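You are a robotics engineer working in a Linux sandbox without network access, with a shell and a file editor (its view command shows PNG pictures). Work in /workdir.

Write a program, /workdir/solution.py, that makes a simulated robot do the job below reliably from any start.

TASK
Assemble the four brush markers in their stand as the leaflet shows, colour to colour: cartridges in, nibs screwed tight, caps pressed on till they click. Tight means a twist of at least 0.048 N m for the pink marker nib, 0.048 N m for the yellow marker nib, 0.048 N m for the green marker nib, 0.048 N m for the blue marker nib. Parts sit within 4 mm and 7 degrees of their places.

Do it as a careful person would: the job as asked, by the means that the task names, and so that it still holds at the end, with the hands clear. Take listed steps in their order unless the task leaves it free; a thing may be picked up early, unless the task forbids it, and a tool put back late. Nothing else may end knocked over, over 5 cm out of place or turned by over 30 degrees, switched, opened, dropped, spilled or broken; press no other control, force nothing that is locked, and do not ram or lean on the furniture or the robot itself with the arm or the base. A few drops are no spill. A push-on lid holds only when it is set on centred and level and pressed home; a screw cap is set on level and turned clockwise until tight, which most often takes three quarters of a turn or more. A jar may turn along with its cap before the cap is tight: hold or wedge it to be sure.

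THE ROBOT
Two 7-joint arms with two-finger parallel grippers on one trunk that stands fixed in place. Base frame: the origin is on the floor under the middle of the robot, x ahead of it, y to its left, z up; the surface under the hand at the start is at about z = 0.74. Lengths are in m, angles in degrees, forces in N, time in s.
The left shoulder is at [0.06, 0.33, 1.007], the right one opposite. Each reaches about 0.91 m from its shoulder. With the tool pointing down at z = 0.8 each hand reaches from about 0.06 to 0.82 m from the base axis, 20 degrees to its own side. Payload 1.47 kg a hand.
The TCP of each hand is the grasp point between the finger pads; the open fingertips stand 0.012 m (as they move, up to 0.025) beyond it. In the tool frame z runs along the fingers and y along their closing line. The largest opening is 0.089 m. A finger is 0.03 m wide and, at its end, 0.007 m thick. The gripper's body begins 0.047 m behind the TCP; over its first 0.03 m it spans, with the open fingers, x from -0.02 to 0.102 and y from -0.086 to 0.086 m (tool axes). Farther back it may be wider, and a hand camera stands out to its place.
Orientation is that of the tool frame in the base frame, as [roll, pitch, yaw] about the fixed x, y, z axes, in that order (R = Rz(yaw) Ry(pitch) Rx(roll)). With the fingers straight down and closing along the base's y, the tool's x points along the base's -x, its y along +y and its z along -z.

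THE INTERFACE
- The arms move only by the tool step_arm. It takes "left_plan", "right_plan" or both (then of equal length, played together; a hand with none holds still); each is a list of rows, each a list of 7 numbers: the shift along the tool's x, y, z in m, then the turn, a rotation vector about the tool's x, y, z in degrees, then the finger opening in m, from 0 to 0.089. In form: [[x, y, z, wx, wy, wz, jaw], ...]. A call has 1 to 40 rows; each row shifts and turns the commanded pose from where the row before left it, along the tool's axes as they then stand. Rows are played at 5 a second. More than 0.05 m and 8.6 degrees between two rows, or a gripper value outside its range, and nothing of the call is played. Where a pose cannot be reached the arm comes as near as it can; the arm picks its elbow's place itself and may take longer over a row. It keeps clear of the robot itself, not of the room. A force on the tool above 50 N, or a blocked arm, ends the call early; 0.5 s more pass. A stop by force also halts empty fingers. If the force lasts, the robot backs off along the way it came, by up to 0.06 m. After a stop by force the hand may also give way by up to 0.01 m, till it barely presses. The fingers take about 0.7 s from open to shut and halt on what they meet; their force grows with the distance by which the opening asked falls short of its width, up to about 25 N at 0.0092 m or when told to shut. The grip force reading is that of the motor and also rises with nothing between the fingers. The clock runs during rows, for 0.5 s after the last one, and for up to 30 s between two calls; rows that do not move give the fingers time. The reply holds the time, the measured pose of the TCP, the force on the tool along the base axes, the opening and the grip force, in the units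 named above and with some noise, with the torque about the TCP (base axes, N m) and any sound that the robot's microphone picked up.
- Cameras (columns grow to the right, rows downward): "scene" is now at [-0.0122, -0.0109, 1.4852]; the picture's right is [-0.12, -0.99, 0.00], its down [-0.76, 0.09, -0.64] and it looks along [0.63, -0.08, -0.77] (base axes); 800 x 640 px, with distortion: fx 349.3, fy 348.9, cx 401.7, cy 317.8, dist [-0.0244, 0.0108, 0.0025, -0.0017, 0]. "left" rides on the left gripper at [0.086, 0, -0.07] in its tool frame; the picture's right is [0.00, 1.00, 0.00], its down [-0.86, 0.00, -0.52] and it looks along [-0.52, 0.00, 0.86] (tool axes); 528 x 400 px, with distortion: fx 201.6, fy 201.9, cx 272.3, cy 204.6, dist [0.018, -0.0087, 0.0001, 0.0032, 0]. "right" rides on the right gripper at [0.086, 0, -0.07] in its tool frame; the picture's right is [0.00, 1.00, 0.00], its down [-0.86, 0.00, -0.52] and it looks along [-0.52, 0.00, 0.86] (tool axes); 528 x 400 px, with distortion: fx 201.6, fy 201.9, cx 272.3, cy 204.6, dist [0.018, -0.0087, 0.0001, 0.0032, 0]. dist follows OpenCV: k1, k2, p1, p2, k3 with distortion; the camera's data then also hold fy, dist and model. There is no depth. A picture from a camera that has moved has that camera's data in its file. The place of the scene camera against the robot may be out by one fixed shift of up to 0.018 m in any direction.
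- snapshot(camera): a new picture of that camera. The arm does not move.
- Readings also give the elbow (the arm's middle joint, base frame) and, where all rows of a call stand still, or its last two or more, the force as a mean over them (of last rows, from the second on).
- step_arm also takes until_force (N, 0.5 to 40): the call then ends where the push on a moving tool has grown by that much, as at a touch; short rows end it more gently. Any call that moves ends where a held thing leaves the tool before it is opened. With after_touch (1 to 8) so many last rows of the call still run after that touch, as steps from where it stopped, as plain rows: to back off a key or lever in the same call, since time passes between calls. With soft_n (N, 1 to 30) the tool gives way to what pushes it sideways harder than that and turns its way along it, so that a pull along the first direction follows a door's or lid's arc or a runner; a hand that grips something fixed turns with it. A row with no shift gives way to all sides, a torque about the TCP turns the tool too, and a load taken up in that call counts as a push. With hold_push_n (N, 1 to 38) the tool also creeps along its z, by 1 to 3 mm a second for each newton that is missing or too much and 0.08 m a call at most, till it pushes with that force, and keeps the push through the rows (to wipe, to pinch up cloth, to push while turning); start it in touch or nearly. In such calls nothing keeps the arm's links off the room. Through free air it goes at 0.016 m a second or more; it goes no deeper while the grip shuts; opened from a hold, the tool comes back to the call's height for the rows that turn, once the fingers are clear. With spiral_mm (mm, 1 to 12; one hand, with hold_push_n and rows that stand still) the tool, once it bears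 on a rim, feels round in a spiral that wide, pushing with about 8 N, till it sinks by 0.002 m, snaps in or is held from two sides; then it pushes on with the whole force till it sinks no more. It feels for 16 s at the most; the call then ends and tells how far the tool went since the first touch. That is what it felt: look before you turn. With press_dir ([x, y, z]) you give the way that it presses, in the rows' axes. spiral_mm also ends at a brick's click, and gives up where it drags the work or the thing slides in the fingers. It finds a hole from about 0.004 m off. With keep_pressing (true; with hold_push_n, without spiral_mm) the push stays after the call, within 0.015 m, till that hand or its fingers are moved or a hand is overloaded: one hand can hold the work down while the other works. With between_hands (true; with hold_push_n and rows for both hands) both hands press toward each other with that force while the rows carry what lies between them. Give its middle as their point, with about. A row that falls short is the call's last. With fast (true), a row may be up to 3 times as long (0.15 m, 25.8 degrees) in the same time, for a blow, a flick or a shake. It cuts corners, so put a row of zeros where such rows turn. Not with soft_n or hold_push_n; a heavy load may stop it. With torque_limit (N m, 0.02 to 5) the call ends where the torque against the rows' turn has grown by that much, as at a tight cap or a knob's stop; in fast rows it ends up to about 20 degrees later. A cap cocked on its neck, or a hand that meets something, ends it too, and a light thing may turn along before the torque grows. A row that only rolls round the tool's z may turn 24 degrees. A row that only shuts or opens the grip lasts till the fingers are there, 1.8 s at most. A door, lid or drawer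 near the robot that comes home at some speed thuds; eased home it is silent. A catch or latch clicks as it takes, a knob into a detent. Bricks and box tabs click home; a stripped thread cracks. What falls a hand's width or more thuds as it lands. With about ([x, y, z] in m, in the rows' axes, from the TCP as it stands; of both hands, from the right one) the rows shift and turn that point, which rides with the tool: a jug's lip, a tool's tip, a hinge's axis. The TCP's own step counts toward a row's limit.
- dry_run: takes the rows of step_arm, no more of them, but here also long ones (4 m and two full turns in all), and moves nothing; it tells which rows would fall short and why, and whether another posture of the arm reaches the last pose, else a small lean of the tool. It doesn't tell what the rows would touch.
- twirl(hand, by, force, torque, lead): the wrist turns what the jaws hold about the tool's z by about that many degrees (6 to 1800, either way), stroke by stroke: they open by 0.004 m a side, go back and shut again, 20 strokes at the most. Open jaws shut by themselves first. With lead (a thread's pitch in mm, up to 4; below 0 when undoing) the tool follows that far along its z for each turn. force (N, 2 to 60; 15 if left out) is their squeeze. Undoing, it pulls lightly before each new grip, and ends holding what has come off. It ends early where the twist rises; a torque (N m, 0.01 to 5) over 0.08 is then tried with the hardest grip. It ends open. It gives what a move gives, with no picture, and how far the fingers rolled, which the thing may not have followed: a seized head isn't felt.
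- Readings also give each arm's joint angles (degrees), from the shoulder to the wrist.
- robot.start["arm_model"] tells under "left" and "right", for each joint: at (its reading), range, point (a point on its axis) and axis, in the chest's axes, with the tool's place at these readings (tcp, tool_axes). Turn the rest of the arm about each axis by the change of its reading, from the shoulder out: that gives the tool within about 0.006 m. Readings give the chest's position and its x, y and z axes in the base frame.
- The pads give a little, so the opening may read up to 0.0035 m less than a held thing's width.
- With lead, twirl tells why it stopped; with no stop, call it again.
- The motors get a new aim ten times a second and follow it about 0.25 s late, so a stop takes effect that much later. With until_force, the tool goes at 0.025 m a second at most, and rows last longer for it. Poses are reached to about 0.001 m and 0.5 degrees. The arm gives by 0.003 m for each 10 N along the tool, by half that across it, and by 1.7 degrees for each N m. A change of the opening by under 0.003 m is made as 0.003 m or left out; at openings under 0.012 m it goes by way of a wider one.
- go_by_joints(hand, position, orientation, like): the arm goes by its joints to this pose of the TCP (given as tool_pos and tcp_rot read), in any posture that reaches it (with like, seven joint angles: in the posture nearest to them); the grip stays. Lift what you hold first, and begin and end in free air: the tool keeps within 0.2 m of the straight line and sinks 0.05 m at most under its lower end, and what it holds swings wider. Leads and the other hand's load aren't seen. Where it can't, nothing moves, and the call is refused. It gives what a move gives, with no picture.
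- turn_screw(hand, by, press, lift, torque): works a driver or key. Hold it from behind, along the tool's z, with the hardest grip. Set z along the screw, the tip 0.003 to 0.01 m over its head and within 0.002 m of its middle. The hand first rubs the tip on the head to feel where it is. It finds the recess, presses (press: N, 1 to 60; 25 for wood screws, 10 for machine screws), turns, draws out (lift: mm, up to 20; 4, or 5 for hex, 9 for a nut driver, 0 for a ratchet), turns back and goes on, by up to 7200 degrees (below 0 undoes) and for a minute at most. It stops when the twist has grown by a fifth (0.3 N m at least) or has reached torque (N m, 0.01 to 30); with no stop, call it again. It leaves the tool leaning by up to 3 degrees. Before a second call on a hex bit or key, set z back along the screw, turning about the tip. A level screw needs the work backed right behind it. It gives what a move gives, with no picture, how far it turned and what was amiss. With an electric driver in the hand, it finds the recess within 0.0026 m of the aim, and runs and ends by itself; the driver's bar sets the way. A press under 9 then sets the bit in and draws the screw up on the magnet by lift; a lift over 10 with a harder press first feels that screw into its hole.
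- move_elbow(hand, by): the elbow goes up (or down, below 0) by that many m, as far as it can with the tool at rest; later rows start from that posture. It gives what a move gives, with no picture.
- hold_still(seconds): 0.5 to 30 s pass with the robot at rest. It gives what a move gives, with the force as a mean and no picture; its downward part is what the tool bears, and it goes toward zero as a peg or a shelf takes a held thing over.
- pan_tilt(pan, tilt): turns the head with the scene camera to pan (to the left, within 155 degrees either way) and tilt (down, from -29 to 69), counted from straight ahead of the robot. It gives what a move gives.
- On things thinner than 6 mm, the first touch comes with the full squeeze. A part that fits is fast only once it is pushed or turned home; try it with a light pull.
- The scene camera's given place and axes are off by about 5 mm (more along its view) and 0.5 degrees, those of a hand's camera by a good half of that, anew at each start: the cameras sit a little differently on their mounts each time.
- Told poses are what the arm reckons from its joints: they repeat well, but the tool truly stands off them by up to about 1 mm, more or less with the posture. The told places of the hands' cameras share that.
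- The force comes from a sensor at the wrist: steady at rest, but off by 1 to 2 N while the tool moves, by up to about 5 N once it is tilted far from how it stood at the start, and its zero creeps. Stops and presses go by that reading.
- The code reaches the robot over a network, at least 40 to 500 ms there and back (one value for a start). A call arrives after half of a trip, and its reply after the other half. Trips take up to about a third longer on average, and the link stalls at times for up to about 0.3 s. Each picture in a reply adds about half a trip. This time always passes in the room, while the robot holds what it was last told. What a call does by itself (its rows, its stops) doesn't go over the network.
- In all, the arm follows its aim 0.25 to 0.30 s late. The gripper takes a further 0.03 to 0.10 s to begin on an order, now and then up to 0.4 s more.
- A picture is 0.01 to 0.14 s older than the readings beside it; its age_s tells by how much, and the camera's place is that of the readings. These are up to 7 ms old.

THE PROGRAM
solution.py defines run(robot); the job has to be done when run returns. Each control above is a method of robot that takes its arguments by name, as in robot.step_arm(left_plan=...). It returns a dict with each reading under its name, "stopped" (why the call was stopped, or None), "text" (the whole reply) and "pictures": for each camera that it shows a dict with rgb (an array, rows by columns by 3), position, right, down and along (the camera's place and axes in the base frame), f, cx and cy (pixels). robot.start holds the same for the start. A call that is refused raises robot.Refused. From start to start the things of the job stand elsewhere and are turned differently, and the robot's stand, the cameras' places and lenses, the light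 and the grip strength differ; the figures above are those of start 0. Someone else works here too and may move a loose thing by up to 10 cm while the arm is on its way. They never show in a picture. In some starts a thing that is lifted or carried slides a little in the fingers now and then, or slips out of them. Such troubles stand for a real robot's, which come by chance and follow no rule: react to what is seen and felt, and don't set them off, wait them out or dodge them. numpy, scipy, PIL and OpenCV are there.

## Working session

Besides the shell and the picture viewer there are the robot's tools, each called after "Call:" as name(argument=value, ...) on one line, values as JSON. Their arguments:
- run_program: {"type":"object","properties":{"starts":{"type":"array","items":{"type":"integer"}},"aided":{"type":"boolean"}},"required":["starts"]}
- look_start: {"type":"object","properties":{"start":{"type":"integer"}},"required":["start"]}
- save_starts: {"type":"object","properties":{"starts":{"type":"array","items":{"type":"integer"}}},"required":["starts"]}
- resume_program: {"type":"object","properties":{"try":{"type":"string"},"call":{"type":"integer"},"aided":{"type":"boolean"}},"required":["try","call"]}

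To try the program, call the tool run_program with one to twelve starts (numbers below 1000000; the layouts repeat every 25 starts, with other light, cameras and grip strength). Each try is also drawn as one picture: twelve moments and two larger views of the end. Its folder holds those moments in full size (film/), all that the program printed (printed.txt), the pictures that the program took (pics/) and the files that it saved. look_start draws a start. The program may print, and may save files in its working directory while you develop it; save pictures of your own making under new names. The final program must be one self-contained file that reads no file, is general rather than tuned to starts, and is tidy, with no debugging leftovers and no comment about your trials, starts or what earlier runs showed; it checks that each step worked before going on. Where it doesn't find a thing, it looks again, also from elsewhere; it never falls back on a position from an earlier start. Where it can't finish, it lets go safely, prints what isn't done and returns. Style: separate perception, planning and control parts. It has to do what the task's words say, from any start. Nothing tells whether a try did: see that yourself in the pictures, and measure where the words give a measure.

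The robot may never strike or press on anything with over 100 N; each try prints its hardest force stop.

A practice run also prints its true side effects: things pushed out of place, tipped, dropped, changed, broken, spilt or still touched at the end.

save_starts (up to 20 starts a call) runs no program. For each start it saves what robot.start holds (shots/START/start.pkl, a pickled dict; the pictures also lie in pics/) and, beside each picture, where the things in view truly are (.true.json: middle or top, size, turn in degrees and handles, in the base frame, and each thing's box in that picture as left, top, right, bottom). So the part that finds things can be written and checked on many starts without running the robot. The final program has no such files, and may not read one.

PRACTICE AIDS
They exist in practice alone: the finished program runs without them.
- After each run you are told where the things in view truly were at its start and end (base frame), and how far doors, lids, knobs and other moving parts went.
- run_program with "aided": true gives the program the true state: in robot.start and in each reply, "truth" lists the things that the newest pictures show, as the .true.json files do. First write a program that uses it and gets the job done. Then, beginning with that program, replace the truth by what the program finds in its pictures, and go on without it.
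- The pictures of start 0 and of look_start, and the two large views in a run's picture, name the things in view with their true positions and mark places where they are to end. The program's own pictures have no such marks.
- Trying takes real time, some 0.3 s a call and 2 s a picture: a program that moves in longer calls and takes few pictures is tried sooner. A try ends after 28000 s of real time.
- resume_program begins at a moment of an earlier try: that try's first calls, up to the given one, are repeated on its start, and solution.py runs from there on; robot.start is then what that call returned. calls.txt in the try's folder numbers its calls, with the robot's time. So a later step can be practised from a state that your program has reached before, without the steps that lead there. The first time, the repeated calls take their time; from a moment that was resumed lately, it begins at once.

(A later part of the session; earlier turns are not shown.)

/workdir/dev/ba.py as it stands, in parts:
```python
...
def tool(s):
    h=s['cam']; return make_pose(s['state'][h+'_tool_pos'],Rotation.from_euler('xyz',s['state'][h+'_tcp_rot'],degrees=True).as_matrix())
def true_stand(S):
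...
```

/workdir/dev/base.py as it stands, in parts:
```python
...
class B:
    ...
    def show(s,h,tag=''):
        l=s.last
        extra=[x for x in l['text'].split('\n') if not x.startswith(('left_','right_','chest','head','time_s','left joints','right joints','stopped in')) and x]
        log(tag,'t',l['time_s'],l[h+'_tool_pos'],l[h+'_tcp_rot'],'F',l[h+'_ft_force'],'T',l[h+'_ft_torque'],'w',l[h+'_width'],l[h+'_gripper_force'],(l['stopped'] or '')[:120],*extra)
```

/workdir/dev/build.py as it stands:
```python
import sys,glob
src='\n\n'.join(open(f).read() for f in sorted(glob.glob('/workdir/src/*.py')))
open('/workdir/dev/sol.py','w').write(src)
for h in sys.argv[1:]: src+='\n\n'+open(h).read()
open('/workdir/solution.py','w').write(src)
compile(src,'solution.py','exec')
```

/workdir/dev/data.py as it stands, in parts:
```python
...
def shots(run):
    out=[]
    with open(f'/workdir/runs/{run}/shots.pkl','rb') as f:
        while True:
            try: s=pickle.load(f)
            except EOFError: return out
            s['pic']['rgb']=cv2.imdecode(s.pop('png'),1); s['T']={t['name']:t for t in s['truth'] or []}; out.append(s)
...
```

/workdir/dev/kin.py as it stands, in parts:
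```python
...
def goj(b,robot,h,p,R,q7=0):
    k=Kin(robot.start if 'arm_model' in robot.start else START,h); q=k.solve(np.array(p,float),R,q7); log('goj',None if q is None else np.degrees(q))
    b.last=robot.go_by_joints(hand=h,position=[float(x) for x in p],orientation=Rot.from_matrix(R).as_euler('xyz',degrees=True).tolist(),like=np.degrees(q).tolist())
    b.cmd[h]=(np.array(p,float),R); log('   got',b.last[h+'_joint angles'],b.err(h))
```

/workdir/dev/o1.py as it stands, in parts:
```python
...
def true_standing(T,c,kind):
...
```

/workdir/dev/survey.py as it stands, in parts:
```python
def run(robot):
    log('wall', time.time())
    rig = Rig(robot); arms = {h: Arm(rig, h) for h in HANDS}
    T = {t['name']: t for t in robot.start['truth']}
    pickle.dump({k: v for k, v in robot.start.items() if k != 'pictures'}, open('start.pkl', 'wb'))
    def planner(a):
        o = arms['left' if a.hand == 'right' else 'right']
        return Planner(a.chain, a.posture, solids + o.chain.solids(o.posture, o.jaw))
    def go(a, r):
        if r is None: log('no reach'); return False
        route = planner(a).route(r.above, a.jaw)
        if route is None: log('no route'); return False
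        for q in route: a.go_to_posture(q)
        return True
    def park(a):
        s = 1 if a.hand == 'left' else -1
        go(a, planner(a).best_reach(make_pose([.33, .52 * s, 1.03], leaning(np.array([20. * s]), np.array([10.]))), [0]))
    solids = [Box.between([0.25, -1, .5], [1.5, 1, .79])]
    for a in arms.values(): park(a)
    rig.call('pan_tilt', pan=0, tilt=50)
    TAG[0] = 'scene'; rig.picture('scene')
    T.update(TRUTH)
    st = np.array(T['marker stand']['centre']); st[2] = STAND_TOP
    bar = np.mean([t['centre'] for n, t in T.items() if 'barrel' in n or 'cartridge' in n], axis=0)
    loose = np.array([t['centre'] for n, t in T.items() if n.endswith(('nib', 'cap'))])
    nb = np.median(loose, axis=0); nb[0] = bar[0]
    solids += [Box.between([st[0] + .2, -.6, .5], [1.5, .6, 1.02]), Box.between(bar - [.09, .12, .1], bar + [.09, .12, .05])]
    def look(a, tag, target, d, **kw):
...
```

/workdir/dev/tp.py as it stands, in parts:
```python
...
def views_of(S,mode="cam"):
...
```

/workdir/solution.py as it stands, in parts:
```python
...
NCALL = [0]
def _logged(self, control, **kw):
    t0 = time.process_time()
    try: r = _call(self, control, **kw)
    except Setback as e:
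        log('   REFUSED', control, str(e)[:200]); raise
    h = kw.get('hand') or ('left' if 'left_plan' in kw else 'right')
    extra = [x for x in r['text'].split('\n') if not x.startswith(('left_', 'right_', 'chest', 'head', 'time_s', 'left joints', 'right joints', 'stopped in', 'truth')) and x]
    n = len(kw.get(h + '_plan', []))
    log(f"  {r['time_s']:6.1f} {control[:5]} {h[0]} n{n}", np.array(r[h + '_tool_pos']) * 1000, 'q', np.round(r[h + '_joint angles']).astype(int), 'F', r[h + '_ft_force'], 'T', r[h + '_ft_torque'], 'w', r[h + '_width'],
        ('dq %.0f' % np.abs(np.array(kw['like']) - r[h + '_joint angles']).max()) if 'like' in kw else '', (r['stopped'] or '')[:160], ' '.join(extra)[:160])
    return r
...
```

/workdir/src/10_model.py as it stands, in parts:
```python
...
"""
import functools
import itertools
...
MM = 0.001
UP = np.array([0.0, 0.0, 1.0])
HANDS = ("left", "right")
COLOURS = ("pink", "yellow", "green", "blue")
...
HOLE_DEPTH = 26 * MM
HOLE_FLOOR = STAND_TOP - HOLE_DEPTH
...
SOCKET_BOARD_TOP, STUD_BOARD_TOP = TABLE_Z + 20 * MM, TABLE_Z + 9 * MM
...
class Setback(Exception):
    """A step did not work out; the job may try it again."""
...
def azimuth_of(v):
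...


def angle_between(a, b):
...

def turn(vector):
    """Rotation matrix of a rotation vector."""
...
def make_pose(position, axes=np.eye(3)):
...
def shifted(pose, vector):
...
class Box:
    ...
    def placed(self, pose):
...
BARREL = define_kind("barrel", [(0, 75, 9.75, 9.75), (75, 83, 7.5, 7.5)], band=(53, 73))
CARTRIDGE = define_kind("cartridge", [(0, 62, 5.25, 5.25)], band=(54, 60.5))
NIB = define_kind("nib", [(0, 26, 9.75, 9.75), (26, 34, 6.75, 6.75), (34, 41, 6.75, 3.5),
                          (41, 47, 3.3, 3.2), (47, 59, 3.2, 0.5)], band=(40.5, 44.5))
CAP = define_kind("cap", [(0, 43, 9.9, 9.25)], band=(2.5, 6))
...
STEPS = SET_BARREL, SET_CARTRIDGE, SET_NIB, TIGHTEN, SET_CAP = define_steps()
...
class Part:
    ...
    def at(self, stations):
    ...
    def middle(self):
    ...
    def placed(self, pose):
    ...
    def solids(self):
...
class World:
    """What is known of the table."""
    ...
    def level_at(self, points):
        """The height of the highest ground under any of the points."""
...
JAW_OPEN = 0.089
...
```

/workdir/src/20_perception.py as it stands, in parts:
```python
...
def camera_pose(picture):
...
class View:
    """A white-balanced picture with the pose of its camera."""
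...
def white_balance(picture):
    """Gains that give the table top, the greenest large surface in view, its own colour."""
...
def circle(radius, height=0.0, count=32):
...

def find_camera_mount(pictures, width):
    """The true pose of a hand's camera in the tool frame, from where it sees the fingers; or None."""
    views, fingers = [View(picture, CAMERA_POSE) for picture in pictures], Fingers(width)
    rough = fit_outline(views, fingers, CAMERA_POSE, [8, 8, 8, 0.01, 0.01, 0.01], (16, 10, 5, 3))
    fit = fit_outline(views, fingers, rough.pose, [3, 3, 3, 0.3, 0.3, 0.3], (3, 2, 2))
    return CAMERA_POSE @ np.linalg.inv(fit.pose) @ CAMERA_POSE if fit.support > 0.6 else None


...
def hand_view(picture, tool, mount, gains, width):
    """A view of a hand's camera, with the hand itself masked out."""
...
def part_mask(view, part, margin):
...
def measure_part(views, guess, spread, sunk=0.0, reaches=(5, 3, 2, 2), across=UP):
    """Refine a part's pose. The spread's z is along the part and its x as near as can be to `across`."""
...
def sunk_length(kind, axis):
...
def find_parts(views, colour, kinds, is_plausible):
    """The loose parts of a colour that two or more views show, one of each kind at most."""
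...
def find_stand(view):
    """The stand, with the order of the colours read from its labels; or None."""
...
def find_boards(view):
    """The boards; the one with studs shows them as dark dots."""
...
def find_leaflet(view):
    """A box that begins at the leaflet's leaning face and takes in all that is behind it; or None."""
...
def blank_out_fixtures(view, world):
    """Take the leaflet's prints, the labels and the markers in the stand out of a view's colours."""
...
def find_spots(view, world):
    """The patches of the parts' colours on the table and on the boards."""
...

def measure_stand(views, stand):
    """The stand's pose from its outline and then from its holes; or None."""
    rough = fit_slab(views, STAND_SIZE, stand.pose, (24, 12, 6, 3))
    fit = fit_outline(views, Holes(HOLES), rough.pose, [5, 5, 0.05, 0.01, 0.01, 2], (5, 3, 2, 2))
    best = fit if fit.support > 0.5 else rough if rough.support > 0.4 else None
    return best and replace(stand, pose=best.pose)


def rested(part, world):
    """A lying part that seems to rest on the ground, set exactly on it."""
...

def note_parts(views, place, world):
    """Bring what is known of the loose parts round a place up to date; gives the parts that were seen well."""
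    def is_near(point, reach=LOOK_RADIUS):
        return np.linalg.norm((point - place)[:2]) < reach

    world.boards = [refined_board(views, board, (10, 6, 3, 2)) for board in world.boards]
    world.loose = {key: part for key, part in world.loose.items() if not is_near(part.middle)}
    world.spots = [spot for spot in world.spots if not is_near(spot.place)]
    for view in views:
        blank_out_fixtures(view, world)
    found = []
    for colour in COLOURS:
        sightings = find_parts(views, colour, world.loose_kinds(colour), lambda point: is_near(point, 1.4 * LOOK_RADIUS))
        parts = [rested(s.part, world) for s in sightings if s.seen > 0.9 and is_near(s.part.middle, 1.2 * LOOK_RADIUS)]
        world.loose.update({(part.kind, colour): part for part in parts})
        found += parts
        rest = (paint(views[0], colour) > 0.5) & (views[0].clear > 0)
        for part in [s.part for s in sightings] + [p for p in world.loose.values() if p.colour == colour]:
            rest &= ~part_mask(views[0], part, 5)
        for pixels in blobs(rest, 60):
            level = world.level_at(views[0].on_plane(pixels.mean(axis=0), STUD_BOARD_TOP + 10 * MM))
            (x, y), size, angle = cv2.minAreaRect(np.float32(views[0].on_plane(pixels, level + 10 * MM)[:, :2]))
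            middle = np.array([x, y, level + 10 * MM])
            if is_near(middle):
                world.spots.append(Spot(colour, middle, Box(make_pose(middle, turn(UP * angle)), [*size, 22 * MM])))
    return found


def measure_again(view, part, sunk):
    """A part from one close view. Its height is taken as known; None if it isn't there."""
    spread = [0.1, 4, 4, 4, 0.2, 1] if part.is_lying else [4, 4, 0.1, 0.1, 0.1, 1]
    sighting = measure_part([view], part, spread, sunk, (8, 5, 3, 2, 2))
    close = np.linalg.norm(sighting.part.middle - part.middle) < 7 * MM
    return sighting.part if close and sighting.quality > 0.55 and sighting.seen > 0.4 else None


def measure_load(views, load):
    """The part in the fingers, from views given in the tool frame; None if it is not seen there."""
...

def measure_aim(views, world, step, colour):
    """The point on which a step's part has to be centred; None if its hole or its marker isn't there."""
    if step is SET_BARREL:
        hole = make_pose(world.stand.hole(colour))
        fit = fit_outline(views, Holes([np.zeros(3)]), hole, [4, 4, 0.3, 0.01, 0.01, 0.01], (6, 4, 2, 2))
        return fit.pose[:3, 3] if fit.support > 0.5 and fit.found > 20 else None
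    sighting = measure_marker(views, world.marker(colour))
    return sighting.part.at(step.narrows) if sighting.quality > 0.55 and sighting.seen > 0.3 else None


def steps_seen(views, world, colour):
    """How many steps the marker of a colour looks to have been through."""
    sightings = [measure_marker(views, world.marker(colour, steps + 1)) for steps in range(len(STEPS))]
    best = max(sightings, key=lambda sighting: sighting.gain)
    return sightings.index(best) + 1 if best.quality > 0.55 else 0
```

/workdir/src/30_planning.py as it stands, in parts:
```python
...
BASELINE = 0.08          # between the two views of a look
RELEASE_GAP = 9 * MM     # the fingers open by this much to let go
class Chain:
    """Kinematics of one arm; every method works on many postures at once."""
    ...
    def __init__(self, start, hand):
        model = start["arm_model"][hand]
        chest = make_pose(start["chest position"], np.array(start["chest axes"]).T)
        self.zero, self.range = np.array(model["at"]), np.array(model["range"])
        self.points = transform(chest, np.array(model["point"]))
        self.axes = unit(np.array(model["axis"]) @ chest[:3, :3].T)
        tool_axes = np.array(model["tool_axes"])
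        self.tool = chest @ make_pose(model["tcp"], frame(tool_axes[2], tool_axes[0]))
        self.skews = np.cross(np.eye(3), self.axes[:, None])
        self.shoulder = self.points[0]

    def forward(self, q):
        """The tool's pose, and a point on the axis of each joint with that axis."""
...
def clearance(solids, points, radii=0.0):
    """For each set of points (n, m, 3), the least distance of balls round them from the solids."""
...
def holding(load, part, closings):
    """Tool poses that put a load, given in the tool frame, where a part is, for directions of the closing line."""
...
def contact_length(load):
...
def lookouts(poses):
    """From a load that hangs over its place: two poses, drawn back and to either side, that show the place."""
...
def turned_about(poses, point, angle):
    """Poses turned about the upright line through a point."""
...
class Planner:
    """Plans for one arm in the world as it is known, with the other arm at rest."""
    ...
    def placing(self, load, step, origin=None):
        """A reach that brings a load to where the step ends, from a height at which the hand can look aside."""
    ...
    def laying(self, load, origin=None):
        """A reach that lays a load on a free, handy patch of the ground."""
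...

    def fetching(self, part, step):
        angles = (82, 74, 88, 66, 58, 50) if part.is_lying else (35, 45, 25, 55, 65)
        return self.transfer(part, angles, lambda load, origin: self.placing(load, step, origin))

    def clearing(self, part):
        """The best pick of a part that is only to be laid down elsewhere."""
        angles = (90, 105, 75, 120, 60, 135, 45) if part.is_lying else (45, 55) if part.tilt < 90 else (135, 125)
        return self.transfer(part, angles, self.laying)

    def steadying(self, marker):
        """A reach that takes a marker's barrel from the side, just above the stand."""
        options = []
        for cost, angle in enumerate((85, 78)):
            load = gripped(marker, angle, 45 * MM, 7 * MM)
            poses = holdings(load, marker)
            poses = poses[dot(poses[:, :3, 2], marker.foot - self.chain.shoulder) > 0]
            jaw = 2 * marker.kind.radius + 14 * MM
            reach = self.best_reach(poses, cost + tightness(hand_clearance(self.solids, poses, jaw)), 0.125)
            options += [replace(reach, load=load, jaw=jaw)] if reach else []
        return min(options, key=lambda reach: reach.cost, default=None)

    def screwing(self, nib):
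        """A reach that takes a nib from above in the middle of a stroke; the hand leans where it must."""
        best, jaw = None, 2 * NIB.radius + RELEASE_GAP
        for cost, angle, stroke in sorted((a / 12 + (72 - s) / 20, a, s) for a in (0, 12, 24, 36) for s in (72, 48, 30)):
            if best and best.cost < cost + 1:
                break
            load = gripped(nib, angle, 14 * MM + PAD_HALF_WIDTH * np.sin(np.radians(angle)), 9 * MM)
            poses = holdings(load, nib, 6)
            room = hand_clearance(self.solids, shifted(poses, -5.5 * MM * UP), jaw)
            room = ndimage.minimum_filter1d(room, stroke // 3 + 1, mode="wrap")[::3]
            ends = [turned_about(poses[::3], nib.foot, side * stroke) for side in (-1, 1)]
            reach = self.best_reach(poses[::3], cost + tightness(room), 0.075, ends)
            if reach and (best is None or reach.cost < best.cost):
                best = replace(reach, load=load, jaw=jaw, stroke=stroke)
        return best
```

```bash
cd /workdir; cat > src/40_control.py <<'E'
# =============================================================================
# Control
# =============================================================================

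TOUCH = 3.0                 # newtons that count as having met something
SIDE_STIFFNESS = 6700.0     # newtons per metre by which the arm gives across the tool


class Rig:
    """The robot with its latest readings."""

    def __init__(self, robot):
        self.robot, self.readings = robot, robot.start

    def call(self, control, **arguments):
        try:
            self.readings = getattr(self.robot, control)(**arguments)
        except self.robot.Refused as refusal:
            raise Setback(f"{control} was refused: {refusal}") from refusal
        return self.readings

    def picture(self, camera):
        return self.robot.snapshot(camera=camera)["pictures"][camera]

    def heard_click(self):
        sounds = self.readings["text"].partition("heard")[2]
        return "snap" in sounds or "click" in sounds


class Arm:
    """Moves of one arm and its hand, and the pictures of its camera."""

    def __init__(self, rig, hand):
        self.rig, self.hand = rig, hand
        self.chain = Chain(rig.robot.start, hand)
        self.jaw = JAW_OPEN
        self.load = None    # the loose part in the fingers, in the tool frame
        self.parked = False
        self.mount = self.gains = None

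    def reading(self, name):
        return np.array(self.rig.readings[f"{self.hand}_{name}"])

    @property
    def pose(self):
        axes = Rotation.from_euler("xyz", self.reading("tcp_rot"), degrees=True).as_matrix()
        return make_pose(self.reading("tool_pos"), axes)

    @property
    def posture(self):
        return self.reading("joint angles")

    @property
    def width(self):
        return float(self.reading("width"))

    def twist(self, point):
        """The torque on the hand about the upright line through a point."""
        return (self.reading("ft_torque") + np.cross(self.pose[:3, 3] - point, self.reading("ft_force")))[2]

    # --- Moves

    def checked(self, reply, may_stop):
        """Whether a move was stopped. A lost load, or a stop that wasn't asked for, is a setback."""
        if self.load and self.width < self.load.kind.radius:
            lost, self.load = self.load, None
            raise Setback(f"the {lost} slipped out of the fingers")
        if reply["stopped"] and not may_stop:
            raise Setback(f"the {self.hand} arm was stopped: {reply['stopped']}")
        return bool(reply["stopped"])

    def follow(self, poses, rest=0, **options):
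        """Go through poses, one a row, and rest for some rows; tells whether a limit in the options ended it."""
        steps = np.linalg.inv([self.pose, *poses][:-1]) @ poses if len(poses) else []
        rows = [[*step[:3, 3], *Rotation.from_matrix(step[:3, :3]).as_rotvec(degrees=True)] for step in steps]
        plan = [[float(x) for x in (*row, self.jaw)] for row in rows + [[0] * 6] * rest]
        for first in range(0, len(plan), 40):
            reply = self.rig.call("step_arm", **{f"{self.hand}_plan": plan[first:first + 40]}, **options)
            if self.checked(reply, "until_force" in options or "torque_limit" in options):
                return True
        return False

    def move_to(self, pose, speed=0.15, rest=0, **options):
        """Go straight to a pose. What the last move fell short by is made up for."""
        now = self.pose
        shift = pose[:3, 3] - now[:3, 3]
        rotation = Rotation.from_matrix(pose[:3, :3] @ now[:3, :3].T).as_rotvec(degrees=True)
        count = int(max(np.linalg.norm(shift) / (speed / 5), np.linalg.norm(rotation) / 7)) + 1
        shares = np.arange(1, count + 1)[:, None] / count
        return self.follow(make_pose(now[:3, 3] + shares * shift, turn(shares * rotation) @ now[:3, :3]), rest, **options)

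    def rest(self):
        self.follow([], rest=2)

    def set_jaw(self, jaw):
        self.jaw = jaw
        self.follow([], rest=1)

    def rise_to(self, height, speed=0.12):
        pose = self.pose
        if pose[2, 3] < height:
            self.move_to(shifted(pose, UP * (height - pose[2, 3])), speed)

    def sink(self, pose, stops=(), force=TOUCH):
        """Come down to a pose, halting at some heights above it to get back on line; tells whether it met something."""
        for height in (*stops, 0.0):
            goal = shifted(pose, UP * height)
            if goal[2, 3] < self.pose[2, 3] + MM and self.move_to(goal, speed=0.025, until_force=force):
                stopped_at = self.pose[2, 3]
                if self.move_to(goal, speed=0.01, until_force=force) or self.pose[2, 3] > stopped_at:
                    return True
        if np.linalg.norm(self.pose[:3, 3] - pose[:3, 3]) > 4 * MM:
            raise Setback(f"the {self.hand} arm does not reach its aim")
        return False

    def go_to_posture(self, goal, splits=3):
        """Go straight by the joints, in two halves where the robot will not do it at once."""
        tool = self.chain.forward(goal)[0][0]
        angles = Rotation.from_matrix(tool[:3, :3]).as_euler("xyz", degrees=True)
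        self.parked = False
        try:
            reply = self.rig.call("go_by_joints", hand=self.hand, position=tool[:3, 3].tolist(),
                                  orientation=angles.tolist(), like=goal.tolist())
        except Setback:
            if not splits:
                raise
            self.go_to_posture((self.posture + goal) / 2, splits - 1)
            self.go_to_posture(goal, splits - 1)
        else:
            self.checked(reply, may_stop=False)

    # --- The fingers

    def grip(self, radius):
        """Shut the fingers on something round, and give way to it if they came down off its middle."""
        self.rest()
        free = self.reading("ft_force")
        self.set_jaw(0.0)
        for _ in range(3):
            self.rest()
            closing = self.pose[:3, 1]
            push = (self.reading("ft_force") - free) @ closing
            if abs(push) < 1.5:
                break
            self.move_to(shifted(self.pose, closing * np.clip(push / SIDE_STIFFNESS, -2 * MM, 2 * MM)))
        if abs(self.width - 2 * radius) > 3 * MM:
            raise Setback(f"the fingers shut to {self.width / MM:.0f} mm on a part of {2 * radius / MM:.0f} mm")

    def let_go(self):
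        self.load = None
        self.set_jaw(min(JAW_OPEN, self.width + RELEASE_GAP))

    # --- The camera

    def picture(self):
        """A picture taken at rest, with the pose of the tool."""
        self.rest()
        return self.rig.picture(self.hand), self.pose

    def view(self, picture, tool):
        """A picture's view of the room, without the hand and its load."""
        view = hand_view(picture, tool, self.mount, self.gains, self.width)
        if self.load:
            view.clear[part_mask(view, self.load.placed(tool), 3)] = 0
        return view

    def check_load(self, pictures):
        """Measure how the load lies in the fingers."""
        load = measure_load([View(picture, self.mount, self.gains) for picture, _ in pictures], self.load)
        if load is None:
            raise Setback(f"the {self.load} is not seen in the fingers")
        self.load = load
E
cat > src/50_job.py <<'E'
# =============================================================================
# The job
# =============================================================================

TRIES = 6                   # for each step of each marker
TIGHT = 0.10                # N m, well over what the task asks and well under what strips a thread
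THREAD_PITCH = 2 * MM
THREAD_TURN = 1070          # from a nib that is set on to one that is tight
CLEAR_HEIGHT = 0.93         # of a TCP that is above all on the table
SEARCH_RING = np.vstack([circle(1.3 * MM, count=6), circle(2.6 * MM, count=10)])


class Job:
    def __init__(self, robot):
        self.rig = Rig(robot)
        self.arms = [Arm(self.rig, hand) for hand in HANDS]
        self.world = World()
        self.scene_shift = np.zeros(3)      # what the head's camera is out by
        self.failed_picks = []
        self.turned = dict.fromkeys(COLOURS, 0.0)

    # --- Getting about

    def other(self, arm):
        return self.arms[1 - self.arms.index(arm)]

    def planner(self, arm):
        other = self.other(arm)
        return Planner(arm.chain, arm.posture, self.world, other.chain.solids(other.posture, other.width), self.failed_picks)

    def travel(self, arm, reach):
        route = reach and self.planner(arm).route(reach.above, arm.width, arm.load)
        if not route:
            raise Setback(f"no free way for the {arm.hand} arm")
        for posture in route:
            arm.go_to_posture(posture)

    def park(self, arm):
        if not arm.parked:
            self.travel(arm, self.planner(arm).park(np.sign(arm.chain.shoulder[1])))
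            arm.parked = True

    def arms_for(self, place):
        """The arms, first the one nearer to a place, each with the other one out of its way."""
        for arm in sorted(self.arms, key=lambda arm: np.linalg.norm(place - arm.chain.shoulder) + 0.05 * arm.parked):
            self.park(self.other(arm))
            yield arm

    # --- Looking

    def take_pictures(self, arm, reach):
        if arm.jaw < JAW_OPEN:
            arm.set_jaw(JAW_OPEN)
        self.travel(arm, reach)
        first = arm.picture()
        arm.move_to(shifted(reach.pose, reach.pose[:3, 1] * BASELINE))
        return [first, arm.picture()]

    def look(self, place, distance, slant, azimuth=None):
        """Two views of a place by whichever hand gets there."""
        for arm in self.arms_for(place):
            reach = self.planner(arm).look(place, distance, slant, azimuth)
            if reach:
                return [arm.view(*picture) for picture in self.take_pictures(arm, reach)]
        raise Setback("no hand can look there")

    def calibrate(self, arm):
        """Find how a hand's camera sits and what the light is like, while it looks at the stand."""
        self.park(self.other(arm))
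        for slant in (5, 20, 35):
            pictures = self.take_pictures(arm, self.planner(arm).look(self.world.stand.pose[:3, 3], 0.2, slant))
            arm.gains = white_balance(pictures[0][0])
            arm.mount = find_camera_mount([picture for picture, _ in pictures], arm.width)
            if arm.mount is not None:
                stand = measure_stand([arm.view(*picture) for picture in pictures], self.world.stand)
                if stand:
                    return stand
        arm.mount = None
        raise Setback(f"the {arm.hand} hand's camera does not show the fingers and the stand")

    def survey(self, pan=0):
        """Take in the whole table with the head's camera, with both arms out of the way."""
        for arm in self.arms:
            self.park(arm)
        self.rig.call("pan_tilt", pan=pan, tilt=50)
        picture = self.rig.picture("scene")
        seen = self.note_scene(picture)
        new_arms = [arm for arm in self.arms[::-1] if arm.mount is None]
        if new_arms:
            place = np.mean([self.calibrate(arm).pose[:3, 3] for arm in new_arms], axis=0)
            self.scene_shift += (place - seen.pose[:3, 3]) * [1, 1, 0]
            self.note_scene(picture)

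    def note_scene(self, picture):
        world = self.world
        view = View(picture, shifted(camera_pose(picture), self.scene_shift), white_balance(picture))
        stand = find_stand(view)
        if stand is None:
            raise Setback("the stand is not in sight")
        world.stand, world.leaflet, world.boards = stand, find_leaflet(view) or world.leaflet, find_boards(view)
        world.loose, world.spots = {}, find_spots(view, world)
        return stand

    def inspect(self):
        """Look at the stand from the front, and take back the steps that are not seen to be done."""
        world = self.world
        views = self.look(world.stand.pose[:3, 3] + UP * 0.055, 0.2, 50, azimuth_of(world.stand.pose[:3, 1]))
        for colour in COLOURS:
            seen, done = steps_seen(views, world, colour), world.progress[colour]
            if seen != done:
                print(f"The {colour} marker looks {seen} steps done, not {done}.")
                world.progress[colour] = seen

    def look_for(self, kind, colour, place, standing):
        """The part, seen from close by and from a good side, if it is near the place."""
        for _ in range(3):
            target = place * [1, 1, 0] + UP * (self.world.level_at(place) + (40 * MM if standing else 10 * MM))
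            views = self.look(target, *((0.21, 38) if standing else (0.18, 5)))
            part = next((p for p in note_parts(views, place, self.world) if p.kind is kind and p.colour == colour), None)
            if part is None or (np.linalg.norm((part.middle - place)[:2]) < 40 * MM and (standing or part.is_lying)):
                break
            place, standing = part.middle, not part.is_lying
        return part

    def likely_places(self, kind, colour):
        """Where to look for a part: as last seen, then at the patches of its colour. With each, whether it may stand."""
        world = self.world
        known = world.loose.get((kind, colour))
        spots = [(s.place, abs(world.level_at(s.place) - SOCKET_BOARD_TOP) < MM) for s in world.spots if s.colour == colour]
        spots.sort(key=lambda spot: spot[1] != (kind in (BARREL, CARTRIDGE)))
        return ([(known.middle, not known.is_lying)] if known else []) + spots

    def locate(self, kind, colour):
        visited = []
        for place, standing in self.likely_places(kind, colour):
            if all(np.linalg.norm((place - other)[:2]) > 40 * MM for other in visited):
                visited.append(place)
                part = self.look_for(kind, colour, place, standing)
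                if part:
                    return part
        raise Setback(f"the {colour} {kind.name} was not found")

    # --- Handling parts

    def come_round(self, arm, reach, part, sunk):
        """Bring the open fingers round a part, after a last look at it from just above."""
        arm.set_jaw(reach.jaw)
        self.travel(arm, reach)
        top = part.at(np.array([0, part.kind.length]))[:, 2].max() + part.kind.radius * part.is_lying
        hover = shifted(reach.pose, UP * min(reach.rise, top + 30 * MM - reach.pose[2, 3]))
        if arm.sink(hover):
            raise Setback(f"the fingers met something above the {part}")
        seen = measure_again(arm.view(*arm.picture()), part, sunk)
        if seen is None:
            raise Setback(f"the {part} is no longer where it was")
        pose = holding(reach.load, seen, reach.pose[:3, 1])
        if arm.sink(pose, stops=[hover[2, 3] - pose[2, 3] - 6 * MM, 8 * MM]):
            if arm.pose[2, 3] - pose[2, 3] > 2 * MM:
                raise Setback(f"the fingers met something beside the {part}")
            arm.rise_to(arm.pose[2, 3] + MM)
        return seen

    def pick(self, arm, reach, part):
        self.failed_picks.append(reach.pose)
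        part = self.come_round(arm, reach, part, sunk_length(part.kind, part.axis))
        arm.grip(part.kind.radius)
        arm.load = reach.load
        del self.world.loose[part.kind, part.colour]
        arm.rise_to(arm.pose[2, 3] + 20 * MM, speed=0.04)
        arm.rise_to(reach.pose[2, 3] + reach.rise)
        arm.check_load([arm.picture()])
        self.failed_picks.pop()

    def lay_down(self, arm):
        reach = self.planner(arm).laying(arm.load)
        self.travel(arm, reach)
        arm.sink(shifted(reach.pose, -3 * MM * UP), stops=[20 * MM])
        part = arm.load.placed(arm.pose)
        arm.let_go()
        self.world.loose[part.kind, part.colour] = part
        arm.rise_to(reach.pose[2, 3] + reach.rise)

    def make_handy(self, part):
        """Lay a part that can't be taken to its place, or else one that is in its way, somewhere better."""
        points = part.at(np.linspace(0, part.kind.length, 7))[None]
        near = [(clearance(other.solids(), points)[0], other) for other in self.world.loose.values() if other is not part]
        for moved in [part] + [other for gap, other in sorted(near, key=lambda pair: pair[0]) if gap < 30 * MM]:
            for arm in self.arms_for(moved.middle):
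                reach = self.planner(arm).clearing(moved)
                if reach:
                    self.pick(arm, reach, moved)
                    return self.lay_down(arm)
        raise Setback(f"there is no way to take the {part}")

    def fetch(self, step, colour):
        """Take the part for a step so that it can be put in its place; gives the arm that has it."""
        for _ in range(4):
            part = self.locate(step.kind, colour)
            for arm in self.arms_for(part.middle):
                reach = self.planner(arm).fetching(part, step)
                if reach:
                    self.pick(arm, reach, part)
                    return arm
            self.make_handy(part)
        raise Setback(f"there is no way to bring the {colour} {step.kind.name} to its place")

    # --- The steps

    def take_aim(self, arm, step):
        """Carry the load over its place and look at that from both sides; gives the reach and the point to aim at."""
        reach = self.planner(arm).placing(arm.load, step)
        self.travel(arm, reach)
        above, pictures = shifted(reach.pose, UP * reach.rise), []
        for pose in lookouts(above):
            arm.move_to(pose)
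            pictures.append(arm.picture())
        arm.check_load(pictures)
        aim = measure_aim([arm.view(*picture) for picture in pictures], self.world, step, arm.load.colour)
        if aim is None:
            raise Setback(f"the place for the {arm.load} is not as expected")
        return reach, aim

    def put_in(self, arm, step):
        """Lower the load into its place; where it stops on a rim, feel round for the opening."""
        reach, aim = self.take_aim(arm, step)

        def pose_at(height, offset=0.0):
            foot = aim * [1, 1, 0] + UP * (HOLE_FLOOR + height) + offset
            return holding(arm.load, replace(arm.load, foot=foot, axis=UP), reach.pose[:3, 1])

        def foot_height():
            return arm.load.placed(arm.pose).foot[2] - HOLE_FLOOR

        arm.move_to(pose_at(step.end + reach.rise))
        arm.sink(pose_at(step.mouth + 8 * MM))
        arm.check_load([arm.picture()])
        deepest = step.end - (0.0 if step is SET_CARTRIDGE else 4 * MM)
        stops = sorted({step.mouth + 2 * MM, step.narrows + 5 * MM, step.narrows + 2 * MM}, reverse=True)
        for offset in (np.zeros(3), *SEARCH_RING):
            arm.sink(pose_at(deepest, offset), [height - deepest for height in stops], force=4.0)
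            if foot_height() < step.end + 3.5 * MM:
                return reach
            stops = [foot_height() + 2.5 * MM, foot_height() + 1.5 * MM]
            arm.move_to(pose_at(stops[0], offset))
        raise Setback(f"the {arm.load} does not go in")

    def press_home(self, arm):
        for force in (10, 16, 22):
            arm.move_to(shifted(arm.pose, -10 * MM * UP), speed=0.004, until_force=force)
            if self.rig.heard_click():
                return True
        return False

    def add_part(self, step, colour):
        arm = self.fetch(step, colour)
        reach = self.put_in(arm, step)
        home = step is not SET_CAP or self.rig.heard_click() or self.press_home(arm)
        arm.let_go()
        arm.rise_to(reach.pose[2, 3] + reach.rise)
        if not home:
            raise Setback(f"the {colour} cap did not click")

    def tighten(self, colour):
        """One hand holds the barrel while the other screws the nib on, stroke by stroke."""
        marker = self.world.marker(colour)
        nib = Part(NIB, colour, marker.at(SET_NIB.end), UP)
        turner = min(self.arms, key=lambda arm: np.linalg.norm(nib.foot - arm.chain.shoulder))
        holder = self.other(turner)
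        self.park(turner)
        hold = self.planner(holder).steadying(marker)
        if hold is None:
            raise Setback(f"there is no way to hold the {marker}")
        self.come_round(holder, hold, marker, HOLE_DEPTH)
        holder.grip(BARREL.radius)
        reach = self.planner(turner).screwing(nib)
        if reach is None:
            raise Setback(f"there is no way to turn the {nib}")
        self.screw(turner, reach, nib)
        turner.rise_to(reach.pose[2, 3] + reach.rise)
        holder.let_go()
        self.park(turner)
        holder.rise_to(hold.pose[2, 3] + hold.rise)

    def screw(self, arm, reach, nib):
        def arc(first, last, per_row, rise=0.0):
            angles = np.linspace(first, last, int(np.ceil(abs(last - first) / per_row)) + 1)[1:]
            return np.array([shifted(turned_about(pose, nib.foot, angle), UP * rise) for angle in angles])

        pose, stroke, colour = reach.pose, reach.stroke, nib.colour
        arm.set_jaw(reach.jaw)
        self.travel(arm, reach)
        arm.follow(arc(0, -stroke, 20, reach.rise), fast=True)
        pictures = [arm.picture()]
        arm.follow(arc(-stroke, stroke, 20, reach.rise), fast=True)
        pictures.append(arm.picture())
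        sighting = measure_part([arm.view(*p) for p in pictures], nib, [4, 4, 2, 0.2, 0.2, 1], reaches=(8, 5, 3, 2, 2))
        if sighting.quality < 0.55:
            raise Setback(f"the {nib} is not on its barrel")
        nib = nib.moved((sighting.part.at(NIB.shank / 2) - nib.at(NIB.shank / 2)) * [1, 1, 0])
        pose = holding(reach.load, nib, pose[:3, 1])
        if arm.sink(turned_about(pose, nib.foot, stroke), stops=[30 * MM, 8 * MM]):
            raise Setback(f"the fingers met something beside the {nib}")
        for _ in range(int(1.8 * THREAD_TURN / (2 * stroke)) + 1):
            sunk = min(self.turned[colour], THREAD_TURN) / 360 * THREAD_PITCH
            arm.rest()
            slack = arm.twist(nib.foot)
            arm.set_jaw(0.0)
            if abs(arm.width - 2 * NIB.radius) > 3 * MM:
                raise Setback(f"the fingers do not hold the {nib}")
            poses = arc(stroke, -stroke, 8 if self.turned[colour] + 2 * stroke < 0.8 * THREAD_TURN else 4, -sunk)
            poses = shifted(poses, np.outer(np.linspace(0, 2 * stroke / 360, len(poses)), -UP * THREAD_PITCH))
            arm.follow(poses, torque_limit=0.06)
            for _ in range(5):
                arm.rest()
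                twist = arm.twist(nib.foot) - slack
                if not 0.04 < twist < TIGHT:
                    break
                arm.follow([turned_about(arm.pose, nib.foot, -3)])
            angle = (azimuth_of(arm.pose[:3, 1]) - azimuth_of(pose[:3, 1]) + 180) % 360 - 180
            self.turned[colour] += stroke - angle
            arm.set_jaw(reach.jaw)
            if twist >= TIGHT:
                return
            arm.follow(arc(angle, stroke, 20, -sunk - (stroke - angle) / 360 * THREAD_PITCH), fast=True)
        raise Setback(f"the {nib} does not get tight")

    # --- The whole

    def withdraw(self):
        """Get both hands up and empty: a part that one of them carries is laid down."""
        for arm in sorted(self.arms, key=lambda arm: -arm.pose[2, 3]):
            if arm.jaw == 0 and not arm.load:
                arm.let_go()
            arm.rise_to(CLEAR_HEIGHT)
        for arm in self.arms:
            if arm.load:
                self.lay_down(arm)

    def next_task(self, failures):
        """The earliest step that is still to do, for the marker at which it has failed least; or None."""
        tasks = [(STEPS[done], colour) for colour, done in self.world.progress.items() if done < len(STEPS)]
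        tasks = [task for task in tasks if failures[task] < TRIES]
        return min(tasks, key=lambda task: (STEPS.index(task[0]), failures[task]), default=None)

    def do(self):
        failures, unsure, mishaps = collections.Counter(), True, 0
        while mishaps < TRIES and (task := self.next_task(failures)):
            step, colour = task
            try:
                if unsure:
                    mishaps += 1
                    self.withdraw()
                    self.survey()
                    if any(failures.values()):
                        self.inspect()
                    unsure, mishaps = False, 0
                    continue
                failures[task] += 1
                self.tighten(colour) if step is TIGHTEN else self.add_part(step, colour)
                self.world.progress[colour] += 1
                following = self.next_task(failures)
                if not following or following[0] is not step:
                    self.inspect()
            except Setback as setback:
                print(f"Setback at '{step.name}', {colour}: {setback}.")
                unsure = True

    def wind_up(self):
        """Leave the hands empty and clear, and tell what is not done."""
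        for move in (self.withdraw, *(functools.partial(self.park, arm) for arm in self.arms)):
            try:
                move()
            except Setback as setback:
                print(f"While clearing the hands: {setback}.")
        left = [f"{colour}: {step.name}" for colour, done in self.world.progress.items() for step in STEPS[done:]]
        print("Not done: " + "; ".join(left) if left else "All four markers are assembled.")


def run(robot):
    job = Job(robot)
    try:
        job.do()
    finally:
        job.wind_up()
E
sed -i 's/^import functools/import collections\nimport functools/' src/10_model.py
cat > dev/rec.py <<'E'

# ---- development hooks ----
import pickle, time, builtins, traceback
np.set_printoptions(precision=2, suppress=True, linewidth=200)
LOG = open('log.txt', 'w')
def log(*a): builtins.print(*a, file=LOG, flush=True)
def print(*a): log('PRINT', *a); builtins.print(*[str(x)[:110] for x in a])
NSHOT = [0]; TRUTH = {}; TAG = ['']; NCALL = [0]; JOB = []
def _picture(self, camera):
    r = self.robot.snapshot(camera=camera); NCALL[0] += 1
    pic = r['pictures'][camera]
    for t in r.get('truth') or []: TRUTH[t['name']] = t
    j = JOB[0]; arm = [a for a in j.arms if a.hand == camera]
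    enc = lambda p: p and (p.kind.name, p.colour, p.foot, p.axis)
    shot = dict(cam=camera, tag=TAG[0], pic={k: v for k, v in pic.items() if k != 'rgb'}, truth=r.get('truth'),
                png=cv2.imencode('.png', pic['rgb'])[1], state={k: v for k, v in self.readings.items() if k not in ('pictures', 'truth', 'arm_model')},
                mount=arm and arm[0].mount, gains=arm and arm[0].gains, load=arm and enc(arm[0].load), progress=dict(j.world.progress),
                stand=j.world.stand and (j.world.stand.pose, j.world.stand.order), loose=[enc(p) for p in j.world.loose.values()],
                boards=[(b.pose, b.studded) for b in j.world.boards], leaflet=j.world.leaflet and (j.world.leaflet.pose, 2 * j.world.leaflet.half))
    log('   shot', NSHOT[0], camera, TAG[0]); NSHOT[0] += 1
    with open('shots.pkl', 'ab') as f: pickle.dump(shot, f)
    return pic
Rig.picture = _picture
_call = Rig.call
def _logged(self, control, **kw):
    NCALL[0] += 1
    try: r = _call(self, control, **kw)
    except Setback as e:
        log('   REFUSED', control, str(e)[:200]); raise
    h = kw.get('hand') or ('left' if 'left_plan' in kw else 'right')
    extra = [x for x in r['text'].split('\n') if not x.startswith(('left_', 'right_', 'chest', 'head', 'time_s', 'left joints', 'right joints', 'stopped in', 'truth')) and x]
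    plan = kw.get(h + '_plan', [])
    st = (r['stopped'] or '').replace('the force on the tool changed by as much as was asked; the commanded pose now lies on th', 'TOUCH;')
    log(f"  #{NCALL[0]} {r['time_s']:6.1f} {control[:2]} {h[0]} n{len(plan)}" + ('f' if 'until_force' in kw else '') + ('t' if 'torque_limit' in kw else ''), np.array(r[h + '_tool_pos']) * 1000, 'q', np.round(r[h + '_joint angles']).astype(int), 'F', r[h + '_ft_force'], 'T', r[h + '_ft_torque'], 'w', r[h + '_width'],
        ('dq %.0f' % np.abs(np.array(kw['like']) - r[h + '_joint angles']).max()) if 'like' in kw else '', st[:45] if 'TOUCH' in st else st[:160], ' '.join(extra)[:160])
    return r
Rig.call = _logged
def tname(p): return f"{p.colour} {'ink' if p.kind is CARTRIDGE else 'marker'} {p.kind.name}"
def terr(p):
    t = TRUTH.get(tname(p)); return 'err %s' % ((p.middle - t['centre']) / MM).round(1) if t else ''
def show(x):
    if isinstance(x, Part): return f"<{x} {(x.middle / MM).round(1)} tilt {x.tilt:.1f} az {azimuth_of(x.axis):.0f} {terr(x) if x.middle[2] > .5 else ''}>"
    if isinstance(x, Reach): return f"<reach cost {x.cost:.1f} tilt {angle_between(x.pose[:3, 2], -UP):.0f} xaz {azimuth_of(x.pose[:3, 0]):.0f} jaw {x.jaw / MM:.0f} q {x.posture.round().astype(int)} " + (f"th {angle_between(x.load.axis, -UP):.0f} contact {contact_length(x.load) / MM:.0f} foot {(x.load.foot / MM).round()}" if x.load else '') + (f" stroke {x.stroke}" if x.stroke else '') + '>'
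    if isinstance(x, Stand): return f"<stand {x.pose[:3, 3] / MM} {azimuth_of(x.pose[:3, 0]):.1f} {TRUTH.get('marker stand', {}).get('centre')}>"
    if isinstance(x, Sighting): return f"{show(x.part)} q {x.quality:.2f} seen {x.seen:.2f} gain {x.gain:.0f}"
    if isinstance(x, (list, tuple)): return '[' + ', '.join(show(y) for y in x) + ']'
    if isinstance(x, np.ndarray): return str((x / MM).round(1)) if x.shape == (3,) else ''
    if isinstance(x, (Step, Kind)): return x.name
    if isinstance(x, Arm): return x.hand
    return str(x) if isinstance(x, (str, int, float, type(None))) else ''
def traced(owner, name, enter=False):
    f = getattr(owner, name) if owner else globals()[name]
    def g(*a, **k):
        if enter: log('>', name, *[show(x) for x in a if not isinstance(x, Reach)]); TAG[0] = name
        t = time.process_time(); r = f(*a, **k)
        if not enter: log('=', name, show(r), '%.1fs' % (time.process_time() - t))
        return r
    setattr(owner, name, g) if owner else globals().__setitem__(name, g)
for n in ('survey', 'inspect', 'look_for', 'pick', 'lay_down', 'make_handy', 'add_part', 'tighten', 'take_aim', 'screw', 'withdraw', 'calibrate', 'press_home'): traced(Job, n, True)
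for n in ('fetching', 'clearing', 'steadying', 'screwing'): traced(Planner, n)
for n in ('measure_stand', 'note_parts', 'measure_again', 'measure_aim', 'steps_seen'): traced(None, n)
_check = Arm.check_load
def _check_load(self, pictures):
    old = self.load; t = time.process_time(); _check(self, pictures); new = self.load
    log('= load d', ((new.foot - old.foot) / MM).round(1), 'turned %.1f' % angle_between(new.axis, old.axis), terr(new.placed(self.pose)), 'tilt %.1f' % new.placed(self.pose).tilt, 'true tilt', TRUTH.get(tname(new), {}).get('tilt'), '%.1fs' % (time.process_time() - t))
Arm.check_load = _check_load
_init = Job.__init__
def _job(self, robot):
    _init(self, robot); JOB.append(self)
    if 'arm_model' in robot.start: pickle.dump({k: v for k, v in robot.start.items() if k != 'pictures'}, open('start.pkl', 'wb'))
Job.__init__ = _job
_run = run
def run(robot):
    try: _run(robot)
    except Exception: log(traceback.format_exc()); builtins.print(traceback.format_exc()[-400:])
E
python3 dev/build.py dev/rec.py; cd dev; cat > pl.py <<'E'
# offline planning test on survey runs
from o1 import *
import pickle
def show(x): return None if x is None else f"c{x.cost:.1f} tilt{angle_between(x.pose[:3,2],-UP):.0f} jaw{x.jaw/MM:.0f} th{angle_between(x.load.axis,-UP):.0f} L{contact_length(x.load)/MM:.0f}"+(f" s{x.stroke}" if x.stroke else '')
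def go(r):
    out=[]
    S=views_of(shots(r)); st=pickle.load(open(f'/workdir/runs/{r}/start.pkl','rb')); T={}
    for s in S: T.update(s['T'])
    v=S[0]['view']; W=World(); W.stand=find_stand(v); v=View(S[0]['pic'],shifted(v.pose,true_stand(S)[:3,3]-W.stand.pose[:3,3]),white_balance(S[0]['pic']))
    W.stand=find_stand(v); W.leaflet=find_leaflet(v); W.boards=find_boards(v); W.spots=find_spots(v,W)
    out.append(f"{r} spots {collections.Counter(s.colour for s in W.spots)}")
    ch={h:Chain(st,h) for h in HANDS}; q={h:np.array(S[0]['state'][h+'_joint angles']) for h in HANDS}
    def P(h,extra=None):
        o='left' if h=='right' else 'right'; return Planner(ch[h],q[h],W,extra or ch[o].solids(q[o],.089))
    W.spots=[]
    for c in COLOURS:
        for k in (BARREL,CARTRIDGE):
            try: W.loose[k,c]=true_standing(T,c,k)
            except KeyError: pass
    L=[s for s in S if s['tag'] in('nibs','far')]
    for a,b in zip(L[::2],L[1::2]):
        V=[a['view'],b['view']]
        for w in V: blank_out_fixtures(w,W)
        for c in COLOURS:
            for g in find_parts(V,c,[NIB,CAP],lambda p:p[1]<W.stand.pose[1,3]+.1):
                if g.seen>.95 and g.quality>.8: W.loose[g.part.kind,c]=rested(g.part,W)
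    for step in STEPS:
        line=[]
        for c in COLOURS:
            t=time.time()
            if step is TIGHTEN:
                m=W.marker(c); nib=Part(NIB,c,m.at(SET_NIB.end),UP); tn=min(HANDS,key=lambda h:np.linalg.norm(nib.foot-ch[h].shoulder)); hd='left' if tn=='right' else 'right'
                h=P(hd).steadying(m); x=h and P(tn,ch[hd].solids(h.posture,.0195)).screwing(nib); line.append(f"{show(h)}/{tn[0]} {show(x)} {time.time()-t:.0f}s")
            elif (step.kind,c) in W.loose:
                p=W.loose[step.kind,c]; h='left' if p.middle[1]>0 else 'right'
                x=P(h).fetching(p,step); line.append(f"{show(x)} {time.time()-t:.0f}s"+('' if x else ' clearing '+str(show(P(h).clearing(p))))); del W.loose[step.kind,c]
            W.progress[c]+=1
        out.append('  '+step.name[:7]+' '+' | '.join(line))
    return '\n'.join(out)
if __name__=='__main__':
    from multiprocessing import Pool
    cv2.setNumThreads(1)
    with Pool(2) as Pl: print('\n'.join(Pl.map(go,sys.argv[1:])))
E
OMP_NUM_THREADS=1 timeout 550 python3 pl.py 013_start4 013_start8
```

```text
013_start4 spots Counter({'yellow': 5, 'pink': 4, 'green': 4, 'blue': 4})
  barrel  c0.6 tilt35 jaw34 th35 L35 0s | c0.7 tilt35 jaw34 th35 L35 0s | c0.9 tilt35 jaw34 th35 L35 0s | c0.9 tilt35 jaw34 th35 L35 0s
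  cartrid c1.5 tilt35 jaw24 th35 L20 1s | c1.6 tilt35 jaw24 th35 L20 1s | c1.7 tilt35 jaw24 th35 L20 1s | c1.7 tilt35 jaw24 th35 L20 1s
  nib set c2.6 tilt8 jaw34 th82 L26 1s | c2.4 tilt7 jaw34 th82 L26 1s | c2.4 tilt8 jaw34 th82 L26 0s | c2.2 tilt8 jaw34 th82 L26 0s
  nib scr c1.8 tilt85 jaw34 th85 L28/l c2.0 tilt12 jaw28 th12 L17 s72 0s | c1.8 tilt85 jaw34 th85 L28/l c2.2 tilt0 jaw28 th0 L20 s48 0s | c1.8 tilt85 jaw34 th85 L28/r c2.2 tilt0 jaw28 th0 L20 s48 0s | c1.8 tilt85 jaw34 th85 L28/r c0.9 tilt0 jaw28 th0 L20 s72 0s
  cap pre c1.8 tilt8 jaw34 th82 L25 0s | c1.9 tilt10 jaw34 th82 L25 0s | c2.1 tilt6 jaw34 th82 L25 1s | c1.7 tilt7 jaw34 th82 L25 0s
013_start8 spots Counter({'yellow': 6, 'pink': 4, 'blue': 4, 'green': 3})
  barrel  c0.7 tilt35 jaw34 th35 L35 0s | c0.6 tilt35 jaw34 th35 L35 0s | c0.8 tilt35 jaw34 th35 L35 0s | c0.8 tilt35 jaw34 th35 L35 0s
  cartrid c1.5 tilt35 jaw24 th35 L20 1s | c1.5 tilt35 jaw24 th35 L20 1s | c1.6 tilt35 jaw24 th35 L20 1s | c1.6 tilt35 jaw24 th35 L20 1s
  nib set c7.2 tilt15 jaw34 th88 L26 1s | c3.7 tilt16 jaw34 th74 L21 1s | c2.4 tilt8 jaw34 th82 L20 0s | c2.3 tilt8 jaw29 th82 L26 0s
  nib scr c2.2 tilt85 jaw34 th85 L28/l c2.9 tilt0 jaw28 th0 L20 s48 0s | c1.9 tilt85 jaw34 th85 L28/l c3.3 tilt0 jaw28 th0 L20 s48 0s | c1.8 tilt85 jaw34 th85 L28/l c4.1 tilt12 jaw28 th12 L17 s48 0s | c1.8 tilt85 jaw34 th85 L28/r c3.1 tilt12 jaw28 th12 L17 s72 0s
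  cap pre c2.1 tilt7 jaw34 th82 L21 1s | c3.2 tilt7 jaw27 th82 L28 1s | c2.4 tilt8 jaw34 th82 L21 1s | c2.0 tilt7 jaw34 th82 L25 1s
```

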